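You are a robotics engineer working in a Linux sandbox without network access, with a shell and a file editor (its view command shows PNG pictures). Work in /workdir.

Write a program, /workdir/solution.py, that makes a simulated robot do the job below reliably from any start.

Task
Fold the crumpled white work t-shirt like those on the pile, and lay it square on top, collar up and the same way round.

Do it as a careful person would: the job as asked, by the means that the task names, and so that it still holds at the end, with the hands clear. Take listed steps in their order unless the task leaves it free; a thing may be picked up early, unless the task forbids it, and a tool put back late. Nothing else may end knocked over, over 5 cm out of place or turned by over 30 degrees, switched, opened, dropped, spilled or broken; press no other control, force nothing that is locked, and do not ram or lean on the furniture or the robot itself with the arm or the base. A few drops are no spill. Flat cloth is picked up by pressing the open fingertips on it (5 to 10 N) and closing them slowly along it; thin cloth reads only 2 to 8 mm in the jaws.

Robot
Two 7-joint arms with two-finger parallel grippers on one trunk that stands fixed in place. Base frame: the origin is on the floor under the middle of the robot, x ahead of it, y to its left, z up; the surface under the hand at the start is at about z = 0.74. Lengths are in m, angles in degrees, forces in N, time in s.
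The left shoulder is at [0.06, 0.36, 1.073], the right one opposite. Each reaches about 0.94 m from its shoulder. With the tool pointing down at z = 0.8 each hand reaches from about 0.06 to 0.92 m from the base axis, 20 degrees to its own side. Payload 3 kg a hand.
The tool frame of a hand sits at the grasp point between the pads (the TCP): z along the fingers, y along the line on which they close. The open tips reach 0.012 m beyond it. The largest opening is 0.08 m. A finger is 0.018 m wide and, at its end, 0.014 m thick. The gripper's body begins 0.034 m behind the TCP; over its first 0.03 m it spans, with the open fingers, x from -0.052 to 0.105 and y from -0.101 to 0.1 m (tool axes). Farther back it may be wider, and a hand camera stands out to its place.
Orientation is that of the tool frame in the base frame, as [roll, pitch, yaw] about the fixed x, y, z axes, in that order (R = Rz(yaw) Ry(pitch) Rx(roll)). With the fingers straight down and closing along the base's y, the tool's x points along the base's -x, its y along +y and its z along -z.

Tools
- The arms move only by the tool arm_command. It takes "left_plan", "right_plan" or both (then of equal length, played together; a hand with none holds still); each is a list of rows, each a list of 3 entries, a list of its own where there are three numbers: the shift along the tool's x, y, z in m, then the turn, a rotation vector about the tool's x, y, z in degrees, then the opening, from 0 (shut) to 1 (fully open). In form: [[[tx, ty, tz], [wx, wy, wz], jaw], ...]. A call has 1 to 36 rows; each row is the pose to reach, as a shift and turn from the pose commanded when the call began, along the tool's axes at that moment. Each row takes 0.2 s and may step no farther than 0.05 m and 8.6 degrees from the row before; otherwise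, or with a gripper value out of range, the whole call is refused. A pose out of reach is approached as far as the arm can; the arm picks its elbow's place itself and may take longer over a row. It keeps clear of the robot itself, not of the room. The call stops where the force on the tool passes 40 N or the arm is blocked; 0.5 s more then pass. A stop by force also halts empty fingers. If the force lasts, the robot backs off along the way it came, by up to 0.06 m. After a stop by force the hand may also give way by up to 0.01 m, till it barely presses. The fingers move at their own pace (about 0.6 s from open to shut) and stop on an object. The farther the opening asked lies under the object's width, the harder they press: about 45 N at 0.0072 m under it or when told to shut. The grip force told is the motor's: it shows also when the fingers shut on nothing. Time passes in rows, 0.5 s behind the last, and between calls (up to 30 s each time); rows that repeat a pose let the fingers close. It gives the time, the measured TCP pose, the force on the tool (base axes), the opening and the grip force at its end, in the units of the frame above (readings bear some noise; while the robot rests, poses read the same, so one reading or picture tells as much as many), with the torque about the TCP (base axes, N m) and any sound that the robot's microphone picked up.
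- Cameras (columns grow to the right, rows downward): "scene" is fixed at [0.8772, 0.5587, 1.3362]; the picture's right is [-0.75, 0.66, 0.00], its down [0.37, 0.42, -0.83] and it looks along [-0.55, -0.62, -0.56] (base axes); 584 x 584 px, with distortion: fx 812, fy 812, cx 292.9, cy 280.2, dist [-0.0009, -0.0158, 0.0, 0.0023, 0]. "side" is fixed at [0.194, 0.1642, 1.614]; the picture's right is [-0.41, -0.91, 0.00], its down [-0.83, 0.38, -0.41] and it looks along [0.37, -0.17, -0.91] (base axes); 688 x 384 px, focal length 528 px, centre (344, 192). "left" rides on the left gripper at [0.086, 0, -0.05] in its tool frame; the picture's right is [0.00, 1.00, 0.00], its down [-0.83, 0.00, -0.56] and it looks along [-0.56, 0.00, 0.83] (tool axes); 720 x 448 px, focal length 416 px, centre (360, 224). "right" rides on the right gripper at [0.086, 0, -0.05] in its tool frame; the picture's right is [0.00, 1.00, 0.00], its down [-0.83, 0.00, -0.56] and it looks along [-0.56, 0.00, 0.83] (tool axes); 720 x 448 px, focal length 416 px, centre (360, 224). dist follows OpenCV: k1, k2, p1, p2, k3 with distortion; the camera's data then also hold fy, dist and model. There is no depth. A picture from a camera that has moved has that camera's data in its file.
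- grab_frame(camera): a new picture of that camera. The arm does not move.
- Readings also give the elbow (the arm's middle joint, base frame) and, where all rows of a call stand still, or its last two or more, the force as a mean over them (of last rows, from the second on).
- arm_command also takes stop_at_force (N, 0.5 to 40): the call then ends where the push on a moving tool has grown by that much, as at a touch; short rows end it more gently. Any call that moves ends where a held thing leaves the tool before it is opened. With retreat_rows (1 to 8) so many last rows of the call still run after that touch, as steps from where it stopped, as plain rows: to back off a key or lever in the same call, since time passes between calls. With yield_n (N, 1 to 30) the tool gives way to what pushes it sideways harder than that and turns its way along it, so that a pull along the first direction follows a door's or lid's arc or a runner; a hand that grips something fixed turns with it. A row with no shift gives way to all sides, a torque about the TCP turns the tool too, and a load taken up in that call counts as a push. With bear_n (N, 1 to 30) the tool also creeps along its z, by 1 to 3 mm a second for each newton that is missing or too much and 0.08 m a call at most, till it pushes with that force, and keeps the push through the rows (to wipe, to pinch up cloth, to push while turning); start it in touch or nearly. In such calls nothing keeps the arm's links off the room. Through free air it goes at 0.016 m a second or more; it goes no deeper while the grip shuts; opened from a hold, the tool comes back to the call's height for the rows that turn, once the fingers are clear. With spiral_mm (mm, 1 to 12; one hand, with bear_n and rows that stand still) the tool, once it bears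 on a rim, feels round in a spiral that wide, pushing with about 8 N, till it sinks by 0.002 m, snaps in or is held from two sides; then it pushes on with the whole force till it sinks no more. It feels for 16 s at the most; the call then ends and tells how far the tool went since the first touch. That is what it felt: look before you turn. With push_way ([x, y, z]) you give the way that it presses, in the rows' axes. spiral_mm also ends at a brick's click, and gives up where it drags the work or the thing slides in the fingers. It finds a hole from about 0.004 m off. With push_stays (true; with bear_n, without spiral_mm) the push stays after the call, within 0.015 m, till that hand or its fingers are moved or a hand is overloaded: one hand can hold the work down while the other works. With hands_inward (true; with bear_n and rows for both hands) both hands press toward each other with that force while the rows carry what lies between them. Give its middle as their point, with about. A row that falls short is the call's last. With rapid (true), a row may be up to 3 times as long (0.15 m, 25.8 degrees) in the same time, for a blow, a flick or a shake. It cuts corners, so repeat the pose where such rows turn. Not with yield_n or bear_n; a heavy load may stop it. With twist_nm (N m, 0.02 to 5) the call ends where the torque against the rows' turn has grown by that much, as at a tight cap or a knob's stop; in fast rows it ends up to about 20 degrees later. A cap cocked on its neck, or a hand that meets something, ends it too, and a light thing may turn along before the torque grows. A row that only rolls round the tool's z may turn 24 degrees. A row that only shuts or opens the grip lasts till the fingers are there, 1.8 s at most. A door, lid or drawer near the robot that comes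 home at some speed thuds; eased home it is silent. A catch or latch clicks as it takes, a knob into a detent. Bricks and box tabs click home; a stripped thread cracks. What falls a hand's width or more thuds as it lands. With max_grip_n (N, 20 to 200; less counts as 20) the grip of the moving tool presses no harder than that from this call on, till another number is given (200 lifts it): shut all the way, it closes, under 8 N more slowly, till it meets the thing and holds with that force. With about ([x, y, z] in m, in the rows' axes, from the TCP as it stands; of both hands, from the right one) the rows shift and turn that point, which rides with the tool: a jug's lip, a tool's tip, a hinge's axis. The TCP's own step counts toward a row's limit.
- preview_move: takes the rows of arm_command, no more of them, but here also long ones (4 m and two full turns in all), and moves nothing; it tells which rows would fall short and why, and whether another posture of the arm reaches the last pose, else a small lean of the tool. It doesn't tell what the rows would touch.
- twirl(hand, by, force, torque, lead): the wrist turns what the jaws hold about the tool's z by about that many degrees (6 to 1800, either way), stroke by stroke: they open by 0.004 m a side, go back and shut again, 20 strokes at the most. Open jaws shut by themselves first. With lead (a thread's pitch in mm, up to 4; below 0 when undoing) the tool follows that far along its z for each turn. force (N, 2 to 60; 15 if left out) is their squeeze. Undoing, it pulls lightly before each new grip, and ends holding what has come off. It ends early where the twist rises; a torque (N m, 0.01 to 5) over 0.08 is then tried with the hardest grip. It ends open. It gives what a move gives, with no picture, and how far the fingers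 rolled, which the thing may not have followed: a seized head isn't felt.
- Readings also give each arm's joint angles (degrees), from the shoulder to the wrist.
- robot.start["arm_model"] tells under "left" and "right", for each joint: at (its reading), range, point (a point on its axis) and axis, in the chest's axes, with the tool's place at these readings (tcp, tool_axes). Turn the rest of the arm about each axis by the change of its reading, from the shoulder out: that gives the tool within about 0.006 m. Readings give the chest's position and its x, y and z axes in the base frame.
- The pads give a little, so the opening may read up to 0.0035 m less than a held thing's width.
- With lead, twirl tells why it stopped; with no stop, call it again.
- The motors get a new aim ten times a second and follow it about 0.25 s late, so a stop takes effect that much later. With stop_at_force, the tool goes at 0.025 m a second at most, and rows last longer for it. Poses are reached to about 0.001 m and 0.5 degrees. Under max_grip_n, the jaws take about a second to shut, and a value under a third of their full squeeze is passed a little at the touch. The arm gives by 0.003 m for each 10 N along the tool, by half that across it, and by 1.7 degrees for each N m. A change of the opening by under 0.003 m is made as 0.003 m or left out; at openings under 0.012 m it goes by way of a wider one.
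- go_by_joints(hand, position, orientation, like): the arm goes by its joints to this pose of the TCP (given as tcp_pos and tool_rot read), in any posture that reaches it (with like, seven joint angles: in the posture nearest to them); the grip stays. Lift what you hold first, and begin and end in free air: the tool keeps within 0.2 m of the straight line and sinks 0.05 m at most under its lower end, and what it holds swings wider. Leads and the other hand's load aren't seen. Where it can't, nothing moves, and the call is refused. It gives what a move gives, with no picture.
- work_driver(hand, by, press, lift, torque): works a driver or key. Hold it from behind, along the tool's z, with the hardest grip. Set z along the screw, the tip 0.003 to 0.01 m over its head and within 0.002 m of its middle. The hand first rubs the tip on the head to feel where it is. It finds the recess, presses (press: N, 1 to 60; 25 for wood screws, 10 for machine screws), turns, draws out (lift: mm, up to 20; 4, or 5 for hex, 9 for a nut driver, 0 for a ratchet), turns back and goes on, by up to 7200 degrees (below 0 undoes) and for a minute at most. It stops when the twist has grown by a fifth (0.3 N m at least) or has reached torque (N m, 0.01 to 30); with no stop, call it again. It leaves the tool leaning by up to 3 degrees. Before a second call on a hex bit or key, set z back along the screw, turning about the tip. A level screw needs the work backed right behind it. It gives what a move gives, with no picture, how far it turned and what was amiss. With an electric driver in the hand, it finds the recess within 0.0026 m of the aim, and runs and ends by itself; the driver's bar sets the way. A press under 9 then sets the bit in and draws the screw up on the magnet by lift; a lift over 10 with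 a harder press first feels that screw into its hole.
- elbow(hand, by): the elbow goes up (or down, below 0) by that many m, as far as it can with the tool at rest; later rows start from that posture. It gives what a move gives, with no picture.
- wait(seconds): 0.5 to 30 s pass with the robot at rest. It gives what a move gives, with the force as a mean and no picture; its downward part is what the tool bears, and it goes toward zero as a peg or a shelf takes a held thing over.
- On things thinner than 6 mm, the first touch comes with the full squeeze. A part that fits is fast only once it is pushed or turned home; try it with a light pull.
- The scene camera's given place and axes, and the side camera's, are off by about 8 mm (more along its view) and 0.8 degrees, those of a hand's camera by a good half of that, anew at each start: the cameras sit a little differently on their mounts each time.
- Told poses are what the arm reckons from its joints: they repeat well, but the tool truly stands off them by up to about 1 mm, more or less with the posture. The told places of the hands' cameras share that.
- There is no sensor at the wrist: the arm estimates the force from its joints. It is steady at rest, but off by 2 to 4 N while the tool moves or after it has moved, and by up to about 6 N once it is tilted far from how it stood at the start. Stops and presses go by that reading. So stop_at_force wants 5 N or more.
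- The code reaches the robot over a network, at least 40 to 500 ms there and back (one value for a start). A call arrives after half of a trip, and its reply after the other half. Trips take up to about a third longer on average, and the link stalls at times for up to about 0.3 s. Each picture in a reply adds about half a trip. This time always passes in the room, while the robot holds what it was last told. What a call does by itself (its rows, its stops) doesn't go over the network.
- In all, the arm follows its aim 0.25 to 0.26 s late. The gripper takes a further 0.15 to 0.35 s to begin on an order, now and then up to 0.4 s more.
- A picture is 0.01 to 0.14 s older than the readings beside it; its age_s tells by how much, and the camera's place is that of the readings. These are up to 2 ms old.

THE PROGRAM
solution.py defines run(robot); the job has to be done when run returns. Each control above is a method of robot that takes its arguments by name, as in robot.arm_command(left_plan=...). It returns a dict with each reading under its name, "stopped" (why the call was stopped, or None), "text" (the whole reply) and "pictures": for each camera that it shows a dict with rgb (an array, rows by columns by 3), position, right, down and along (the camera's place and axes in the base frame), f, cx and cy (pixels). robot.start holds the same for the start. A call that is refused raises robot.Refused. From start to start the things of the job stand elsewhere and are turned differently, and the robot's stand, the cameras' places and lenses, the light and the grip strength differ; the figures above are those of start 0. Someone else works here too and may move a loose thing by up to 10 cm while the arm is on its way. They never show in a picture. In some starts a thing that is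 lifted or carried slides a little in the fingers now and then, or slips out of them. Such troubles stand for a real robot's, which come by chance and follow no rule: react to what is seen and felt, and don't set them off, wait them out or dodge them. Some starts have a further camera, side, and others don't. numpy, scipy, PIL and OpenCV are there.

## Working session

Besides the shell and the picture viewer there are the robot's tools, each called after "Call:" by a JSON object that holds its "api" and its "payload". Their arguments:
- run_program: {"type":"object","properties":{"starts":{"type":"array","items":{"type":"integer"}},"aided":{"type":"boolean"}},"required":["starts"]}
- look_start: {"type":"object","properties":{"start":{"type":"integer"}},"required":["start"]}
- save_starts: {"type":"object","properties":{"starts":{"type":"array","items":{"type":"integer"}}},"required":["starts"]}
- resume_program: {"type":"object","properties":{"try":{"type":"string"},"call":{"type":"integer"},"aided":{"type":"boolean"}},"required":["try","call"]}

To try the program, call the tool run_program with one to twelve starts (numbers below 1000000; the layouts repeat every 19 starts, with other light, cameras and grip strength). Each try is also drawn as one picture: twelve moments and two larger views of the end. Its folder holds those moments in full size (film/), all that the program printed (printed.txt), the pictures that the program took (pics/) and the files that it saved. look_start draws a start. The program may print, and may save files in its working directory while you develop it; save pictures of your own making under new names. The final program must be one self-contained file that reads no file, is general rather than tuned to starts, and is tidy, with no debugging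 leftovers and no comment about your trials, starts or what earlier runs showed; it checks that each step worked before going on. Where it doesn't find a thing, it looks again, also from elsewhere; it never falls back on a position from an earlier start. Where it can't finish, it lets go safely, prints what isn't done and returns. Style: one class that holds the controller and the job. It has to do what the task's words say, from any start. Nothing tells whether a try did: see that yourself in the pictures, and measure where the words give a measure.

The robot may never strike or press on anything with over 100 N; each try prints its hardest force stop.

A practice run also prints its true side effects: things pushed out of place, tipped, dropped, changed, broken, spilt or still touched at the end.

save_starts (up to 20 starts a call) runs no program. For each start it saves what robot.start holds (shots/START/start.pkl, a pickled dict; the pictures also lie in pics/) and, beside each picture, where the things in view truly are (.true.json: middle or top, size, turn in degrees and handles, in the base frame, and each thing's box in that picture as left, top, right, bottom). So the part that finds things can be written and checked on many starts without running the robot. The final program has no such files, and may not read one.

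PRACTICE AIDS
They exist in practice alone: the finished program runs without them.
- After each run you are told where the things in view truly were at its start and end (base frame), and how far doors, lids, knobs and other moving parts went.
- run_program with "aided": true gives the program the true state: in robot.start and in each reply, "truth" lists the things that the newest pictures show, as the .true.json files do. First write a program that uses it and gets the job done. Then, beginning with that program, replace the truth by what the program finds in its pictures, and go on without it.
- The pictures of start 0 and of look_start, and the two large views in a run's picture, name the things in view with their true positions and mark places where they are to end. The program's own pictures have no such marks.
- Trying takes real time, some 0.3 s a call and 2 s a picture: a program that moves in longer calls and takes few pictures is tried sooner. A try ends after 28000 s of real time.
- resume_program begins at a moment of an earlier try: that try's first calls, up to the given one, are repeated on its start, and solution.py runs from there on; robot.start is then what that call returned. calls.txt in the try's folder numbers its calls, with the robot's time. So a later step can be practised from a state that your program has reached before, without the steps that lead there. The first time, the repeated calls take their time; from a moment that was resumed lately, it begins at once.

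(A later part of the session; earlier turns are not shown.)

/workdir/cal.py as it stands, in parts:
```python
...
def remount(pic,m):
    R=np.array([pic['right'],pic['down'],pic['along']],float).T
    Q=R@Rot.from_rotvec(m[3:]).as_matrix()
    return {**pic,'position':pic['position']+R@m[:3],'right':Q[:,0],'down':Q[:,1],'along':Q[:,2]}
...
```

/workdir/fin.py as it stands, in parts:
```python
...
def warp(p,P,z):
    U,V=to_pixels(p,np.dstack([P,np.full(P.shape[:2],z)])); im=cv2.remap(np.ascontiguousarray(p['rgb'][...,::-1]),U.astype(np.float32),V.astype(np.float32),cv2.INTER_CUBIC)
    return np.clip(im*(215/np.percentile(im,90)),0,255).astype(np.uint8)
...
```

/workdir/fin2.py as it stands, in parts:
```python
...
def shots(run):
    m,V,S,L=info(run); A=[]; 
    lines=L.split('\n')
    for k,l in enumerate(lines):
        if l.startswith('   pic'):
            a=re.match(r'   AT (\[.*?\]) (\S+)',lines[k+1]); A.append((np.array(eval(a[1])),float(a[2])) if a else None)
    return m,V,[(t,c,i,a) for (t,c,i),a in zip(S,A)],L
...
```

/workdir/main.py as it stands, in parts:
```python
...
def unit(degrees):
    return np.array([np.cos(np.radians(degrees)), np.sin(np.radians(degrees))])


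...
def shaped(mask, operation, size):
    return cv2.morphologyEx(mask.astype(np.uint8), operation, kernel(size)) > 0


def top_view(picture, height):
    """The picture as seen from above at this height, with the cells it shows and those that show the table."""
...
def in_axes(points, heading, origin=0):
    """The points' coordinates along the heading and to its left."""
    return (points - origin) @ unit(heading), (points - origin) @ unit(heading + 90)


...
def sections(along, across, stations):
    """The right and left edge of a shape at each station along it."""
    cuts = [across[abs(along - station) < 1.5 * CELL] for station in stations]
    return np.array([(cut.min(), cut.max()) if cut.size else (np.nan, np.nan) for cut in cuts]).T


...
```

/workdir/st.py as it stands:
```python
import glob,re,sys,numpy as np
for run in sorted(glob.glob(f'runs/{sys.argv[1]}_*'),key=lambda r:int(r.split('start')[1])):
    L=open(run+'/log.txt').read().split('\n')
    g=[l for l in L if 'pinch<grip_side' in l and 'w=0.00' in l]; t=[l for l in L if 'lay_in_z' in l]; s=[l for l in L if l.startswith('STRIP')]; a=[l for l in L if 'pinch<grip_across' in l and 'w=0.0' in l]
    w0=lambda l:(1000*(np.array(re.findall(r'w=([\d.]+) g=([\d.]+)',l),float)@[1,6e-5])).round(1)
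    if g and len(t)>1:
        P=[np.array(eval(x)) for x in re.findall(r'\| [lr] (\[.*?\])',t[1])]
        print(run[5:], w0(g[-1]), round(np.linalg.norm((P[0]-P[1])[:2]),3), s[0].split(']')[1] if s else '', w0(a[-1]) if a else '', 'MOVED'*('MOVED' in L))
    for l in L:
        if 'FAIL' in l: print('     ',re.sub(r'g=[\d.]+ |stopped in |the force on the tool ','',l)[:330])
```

```bash
cd /workdir; python st.py 027 | cut -c1-300; grep -H OUTLINE runs/027*/log.txt | cut -c10-; COLS=4 RES=0.0012 python fin2.py 027 'look_at<outline' 0
```

```text
027_start228 [4.8 5.8] 0.631  100.3 0.262 0.695 0.278 0.87 [9.4 7.6] 
027_start229 [5.3 5.9] 0.632  102.6 0.259 0.696 0.274 0.91 [11.   8.1] 
027_start230 [4.5 6.5] 0.631  100.4 0.271 0.688 0.285 0.92 [9.5 8.3] 
027_start231 [4.5 5.5] 0.634  102.6 0.254 0.696 0.27 0.91 [7.6 8.3] 
      [112.3] slide_pile<put_pile_back FAIL row 7 (right hand): passed its limit  | l [0.6199, 0.6001, 1.1405] F=[-2.0, -0.8, -0.8] w=0.08 q=[-16, 9, -8, 97, 1, 74, -84] | r [0.4665, -0.2729, 0.7615] F=[-1.3, -1.0, 3.5] w=0.0798 q=[20, 22, -8, 146, -38, 18, -44]
027_start232 [4.1 5.9] 0.632  99.8 0.267 0.691 0.278 0.9 [10.1  7.3] 
      [112.9] slide_pile<put_pile_back FAIL row 7 (right hand): passed its limit  | l [0.6214, 0.5987, 1.1408] F=[2.5, -0.1, 0.3] w=0.0794 q=[-24, 9, 1, 97, 0, 74, -83] | r [0.4689, -0.2649, 0.7596] F=[0.8, -0.4, -0.9] w=0.0801 q=[24, 23, -10, 146, -33, 18, -46]
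027_start233 [4.8 7.1] 0.619  100.8 0.244 0.684 0.278 0.86 [7.7 7.9] 
      [116.3] slide_pile<put_pile_back FAIL row 7 (right hand): passed its limit  | l [0.6203, 0.6003, 1.1404] F=[-0.2, -0.3, -1.9] w=0.08 q=[-14, 9, -10, 97, 1, 74, -84] | r [0.4659, -0.2667, 0.7596] F=[0.1, -0.4, 0.1] w=0.08 q=[8, 22, 3, 145, -47, 20, -37]
027_start234 [4.8 7.4] 0.632  100.0 0.25 0.69 0.263 0.91 [8.1 9.1] 
027_start235 [6.7 6.7] 0.631  101.3 0.257 0.685 0.274 0.89 [9.2 8.3] 
027_start237 [5.9 6.4] 0.63  102.0 0.262 0.697 0.277 0.89 [8.9 8.5] 
027_start238 [5.6 6.7] 0.632  102.8 0.259 0.688 0.266 0.93 [7.6 8.9] 
027_start240 [4.4 7.6] 0.602  100.7 0.257 0.686 0.266 0.9 [8.4 8.2] 
027_start244 [5.8 6.4] 0.631  100.2 0.265 0.692 0.28 0.92 [9.9 8.6] 
start228/log.txt:OUTLINE [-0.187  0.188 -0.147  0.143  0.182  0.141]
start229/log.txt:OUTLINE [-0.188  0.189 -0.144  0.142  0.182  0.139]
start229/log.txt:OUTLINE [-0.188  0.19  -0.144  0.14   0.182  0.139]
start230/log.txt:OUTLINE [-0.221  0.197 -0.358  0.513  0.181  0.138]
start230/log.txt:OUTLINE [-0.189  0.195 -0.143  0.147  0.181  0.138]
start231/log.txt:OUTLINE [-0.188  0.183 -0.149  0.151  0.18   0.138]
start231/log.txt:OUTLINE [-0.186  0.186 -0.151  0.148  0.18   0.138]
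start231/log.txt:OUTLINE [-0.186  0.186 -0.151  0.15   0.18   0.138]
start232/log.txt:OUTLINE [-0.184  0.187 -0.141  0.149  0.18   0.138]
start232/log.txt:OUTLINE [-0.185  0.187 -0.143  0.147  0.18   0.138]
start232/log.txt:OUTLINE [-0.185  0.188 -0.142  0.147  0.18   0.138]
start233/log.txt:OUTLINE [-0.182  0.193 -0.149  0.138  0.181  0.138]
start233/log.txt:OUTLINE [-0.18   0.196 -0.152  0.136  0.181  0.138]
start233/log.txt:OUTLINE [-0.181  0.194 -0.152  0.136  0.181  0.138]
start234/log.txt:OUTLINE [-0.188  0.179 -0.165  0.137  0.181  0.141]
start235/log.txt:OUTLINE [-0.181  0.21  -0.139  0.15   0.181  0.138]
start235/log.txt:OUTLINE [-0.179  0.213 -0.14   0.149  0.181  0.138]
start237/log.txt:OUTLINE [-0.206  0.189 -0.138  0.154  0.181  0.138]
start237/log.txt:OUTLINE [-0.192  0.19  -0.141  0.142  0.181  0.138]
start238/log.txt:OUTLINE [-0.187  0.199 -0.148  0.14   0.181  0.138]
start238/log.txt:OUTLINE [-0.185  0.199 -0.151  0.137  0.181  0.138]
start240/log.txt:OUTLINE [-0.19   0.195 -0.146  0.137  0.18   0.138]
start240/log.txt:OUTLINE [-0.189  0.195 -0.147  0.136  0.18   0.138]
start244/log.txt:OUTLINE [-0.186  0.177 -0.151  0.143  0.181  0.139]
start244/log.txt:OUTLINE [-0.186  0.182 -0.153  0.137  0.181  0.139]
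```

View /workdir/v/o.jpg

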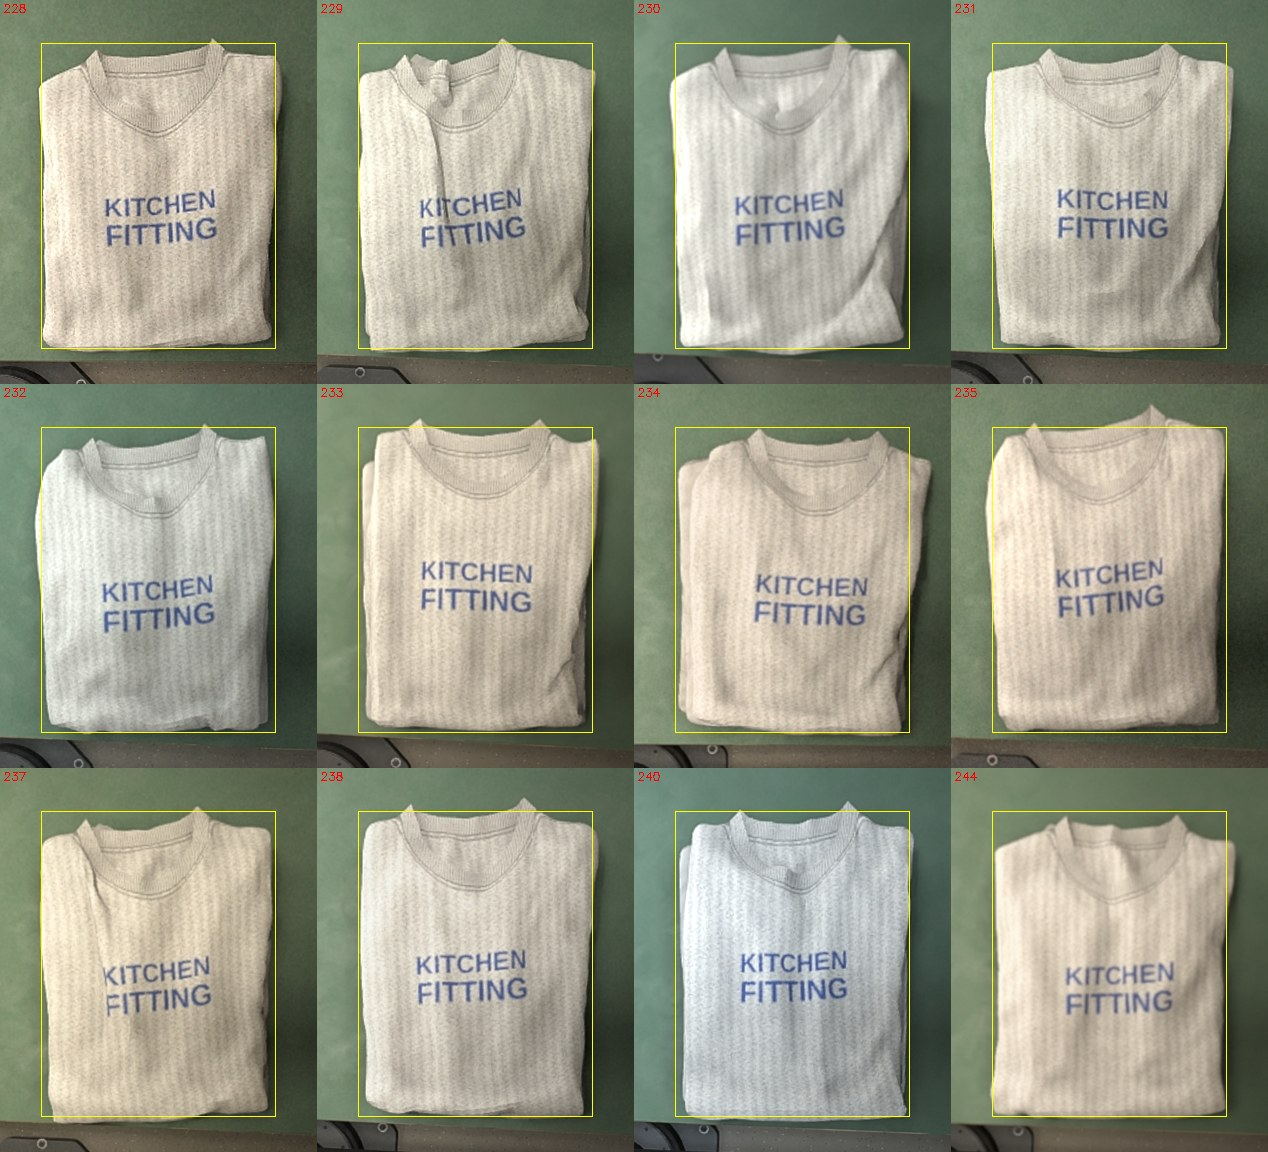

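```bash
cd /workdir; cat > corr.py <<'E'
import sys,glob,re,numpy as np,cv2
from fin2 import *
import main as M
def blue(p,c,h,z,box):
    res=0.001; u=M.unit(h); v=M.unit(h+90)
    a,b=np.meshgrid(np.arange(box[0],box[1],res),np.arange(-0.12,0.12,res),indexing='ij'); im=warp(p,c+a[...,None]*u+b[...,None]*v,z).astype(float)
    s=im[...,0]/(im[...,2]+5); s=cv2.GaussianBlur(s,(0,0),1); m=s>np.median(s)*1.22
    A,B=a[m],b[m]; best=max(np.arange(-12,12,.25),key=lambda t:(np.histogram(A-B*np.tan(np.radians(-t)),np.arange(-1,1,.002))[0]**2).sum())
    return A.mean(),B.mean(),best
def sil(p,c,h,z,lo,hi):
    vw=M.top_view(p,z); m=M.shaped(vw.seen&~vw.green,cv2.MORPH_OPEN,0.008); a,b=M.in_axes(M.GRID,h,c); m&=(a>lo)&(a<hi)&(abs(b)<0.19)
    return a[m],b[m]
rows=[]
for run in sum([sorted(glob.glob(f'runs/{r}_*')) for r in sys.argv[1:]],[]):
    m,V,S,L=shots(run); F=[s for s in S if re.search('look_at<(outline|do_job)',s[0])]; T=[s for s in S if re.search('look_at<(lay_in_z|measure_strip)',s[0])]
    if not F or not T: continue
    st=re.search(r'STRIP (\[.*?\]) (\S+) (\S+) (\S+)',L); c=np.array(eval(st[1])); h=float(st[2])+180
    p=remount(pic(run,T[0][2]),m); sb=blue(p,c,h,0.008+.74,(0.08,0.27)); a,b=sil(p,c,h,0.005,-0.3,0.40); r,l=M.sections(a,b,np.array([0.27,0.15,0,-0.15,-0.27]))
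    q=remount(pic(run,F[0][2]),m); pc,ph=F[0][3]; fb=blue(q,pc,ph,0.80,(-0.11,0.08)); a,b=sil(q,pc,ph,0.05,-0.17,0.25); R,Lf=M.sections(a,b,np.array([0.12,0,-0.14]))
    g=[x for x in L.split('\n') if 'pinch<grip_across' in x][-1]; w0=np.array(re.findall(r'w=([\d.]+) g=([\d.]+)',g),float)@[1,6e-5]
    row=[float(st[3]),float(st[4]),*sb,l[0]-r[0],(l[3]+r[3])/2,*w0,*fb,a.max(),R[0],Lf[0],pc[0]]; rows.append(row)
    print(run[5:].ljust(13),'strip w %.3f L %.3f print %.3f %+.3f %+5.1f wsh %.3f hem %+.3f pinch %.4f %.4f | final print %+.3f %+.3f %+5.1f tip %.3f R %.3f L %.3f x %.2f'%tuple(row))
X=np.array(rows); np.set_printoptions(precision=2,suppress=True,linewidth=200); print(np.corrcoef(X.T)[9:15,list(range(9))+[15]]); print(X.mean(0).round(4).tolist(),X.std(0).round(4).tolist()); np.save('dev/corr.npy',X)
E
python corr.py 022 027
```

```text
022_start10   strip w 0.229 L 0.699 print 0.162 +0.007  +4.0 wsh 0.222 hem -0.005 pinch 0.0080 0.0084 | final print -0.019 +0.008  +2.5 tip 0.184 R -0.136 L 0.136 x 0.41
022_start100  strip w 0.263 L 0.689 print 0.150 -0.010  +4.0 wsh 0.265 hem -0.012 pinch 0.0094 0.0078 | final print -0.028 -0.008  +2.2 tip 0.190 R -0.150 L 0.136 x 0.47
022_start119  strip w 0.269 L 0.685 print 0.156 +0.003  +4.8 wsh 0.268 hem -0.008 pinch 0.0090 0.0087 | final print -0.017 -0.007  +5.8 tip 0.204 R -0.148 L 0.139 x 0.46
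022_start12   strip w 0.238 L 0.656 print 0.180 -0.005  +4.2 wsh 0.228 hem +0.004 pinch 0.0077 0.0078 | final print +0.012 -0.004  +1.2 tip 0.195 R -0.146 L 0.136 x 0.41
022_start14   strip w 0.233 L 0.694 print 0.164 -0.005  +4.5 wsh 0.224 hem -0.003 pinch 0.0087 0.0086 | final print -0.012 +0.004  +4.8 tip 0.190 R -0.133 L 0.143 x 0.52
022_start16   strip w 0.253 L 0.691 print 0.153 -0.009  +1.2 wsh 0.267 hem -0.012 pinch 0.0086 0.0096 | final print -0.024 -0.014  -4.0 tip 0.187 R -0.160 L 0.136 x 0.41
022_start18   strip w 0.237 L 0.696 print 0.159 -0.003  +3.8 wsh 0.248 hem -0.003 pinch 0.0076 0.0076 | final print -0.023 +0.007  +2.8 tip 0.185 R -0.155 L 0.137 x 0.41
022_start28   strip w 0.260 L 0.725 print 0.151 -0.002  +7.0 wsh 0.251 hem -0.008 pinch 0.0074 0.0086 | final print -0.032 +0.004  +6.5 tip 0.183 R -0.138 L 0.138 x 0.56
022_start5    strip w 0.261 L 0.677 print 0.171 -0.008  +2.8 wsh 0.259 hem -0.003 pinch 0.0081 0.0089 | final print -0.009 -0.014  -3.2 tip 0.196 R -0.160 L 0.136 x 0.46
022_start8    strip w 0.255 L 0.700 print 0.152 +0.003  +3.0 wsh 0.256 hem -0.007 pinch 0.0094 0.0076 | final print -0.028 +0.003  +3.2 tip 0.189 R -0.156 L 0.138 x 0.56
022_start9    strip w 0.250 L 0.700 print 0.154 -0.003  +1.5 wsh 0.259 hem -0.001 pinch 0.0076 0.0088 | final print -0.023 -0.006  -1.8 tip 0.183 R -0.151 L 0.137 x 0.56
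027_start228  strip w 0.262 L 0.695 print 0.149 -0.009  +5.0 wsh 0.273 hem -0.004 pinch 0.0094 0.0076 | final print -0.029 -0.006  +3.8 tip 0.188 R -0.147 L 0.143 x 0.47
027_start229  strip w 0.259 L 0.696 print 0.154 -0.011  +3.0 wsh 0.266 hem -0.008 pinch 0.0110 0.0081 | final print -0.029 +0.002  +6.2 tip 0.187 R -0.141 L 0.141 x 0.57
027_start230  strip w 0.271 L 0.688 print 0.151 -0.011  +3.0 wsh 0.273 hem -0.009 pinch 0.0095 0.0083 | final print -0.028 +0.004  +3.8 tip 0.192 R -0.141 L 0.147 x 0.51
027_start231  strip w 0.254 L 0.696 print 0.158 -0.009  +4.8 wsh 0.259 hem -0.007 pinch 0.0076 0.0083 | final print -0.023 -0.004  -1.2 tip 0.182 R -0.148 L 0.149 x 0.46
027_start232  strip w 0.267 L 0.691 print 0.151 -0.009  +4.2 wsh 0.264 hem -0.012 pinch 0.0101 0.0073 | final print -0.030 -0.000  +4.8 tip 0.185 R -0.135 L 0.142 x 0.46
027_start233  strip w 0.244 L 0.684 print 0.164 -0.003  -0.8 wsh 0.237 hem +0.000 pinch 0.0077 0.0079 | final print -0.010 -0.002  -2.5 tip 0.193 R -0.147 L 0.137 x 0.46
027_start234  strip w 0.250 L 0.690 print 0.153 -0.021  +4.8 wsh 0.249 hem -0.009 pinch 0.0081 0.0091 | final print -0.027 -0.021  -2.2 tip 0.180 R -0.165 L 0.137 x 0.42
027_start235  strip w 0.257 L 0.685 print 0.163 -0.010  +5.0 wsh 0.260 hem -0.015 pinch 0.0092 0.0083 | final print -0.013 +0.000  +6.2 tip 0.210 R -0.136 L 0.146 x 0.56
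027_start237  strip w 0.262 L 0.697 print 0.151 -0.016  +2.5 wsh 0.268 hem -0.008 pinch 0.0089 0.0085 | final print -0.028 -0.004  +5.0 tip 0.189 R -0.136 L 0.141 x 0.56
027_start238  strip w 0.259 L 0.688 print 0.162 -0.000  +4.5 wsh 0.261 hem -0.003 pinch 0.0076 0.0089 | final print -0.018 +0.004  +2.8 tip 0.199 R -0.147 L 0.135 x 0.41
027_start240  strip w 0.257 L 0.686 print 0.165 -0.004  +2.8 wsh 0.245 hem -0.013 pinch 0.0084 0.0082 | final print -0.016 -0.002  +1.8 tip 0.193 R -0.143 L 0.136 x 0.41
027_start244  strip w 0.265 L 0.692 print 0.151 -0.018  +2.2 wsh 0.271 hem -0.008 pinch 0.0099 0.0086 | final print -0.033 -0.014  +1.2 tip 0.177 R -0.151 L 0.138 x 0.42
[[-0.49 -0.76  0.95  0.3  -0.09 -0.61  0.51 -0.44  0.01 -0.27]
 [-0.28  0.3   0.08  0.6   0.23 -0.32  0.11 -0.03 -0.47  0.29]
 [ 0.23  0.3  -0.25  0.15  0.56  0.12 -0.29  0.45 -0.39  0.48]
 [ 0.15 -0.49  0.45  0.28  0.08  0.02 -0.11  0.02 -0.    0.11]
 [-0.02  0.2   0.01  0.17  0.28 -0.19 -0.15  0.23 -0.29  0.39]
 [ 0.24  0.13 -0.23 -0.29  0.26  0.28 -0.26  0.32 -0.2   0.43]]
[0.2546, 0.6913, 0.1575, -0.0067, 3.5543, 0.2552, -0.0066, 0.0087, 0.0083, -0.0213, -0.0031, 2.1522, 0.1896, -0.1466, 0.1394, 0.4769] [0.0112, 0.0116, 0.0075, 0.0065, 1.569, 0.015, 0.0045, 0.001, 0.0005, 0.0099, 0.0073, 3.1681, 0.0074, 0.0087, 0.0038, 0.0591]
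```

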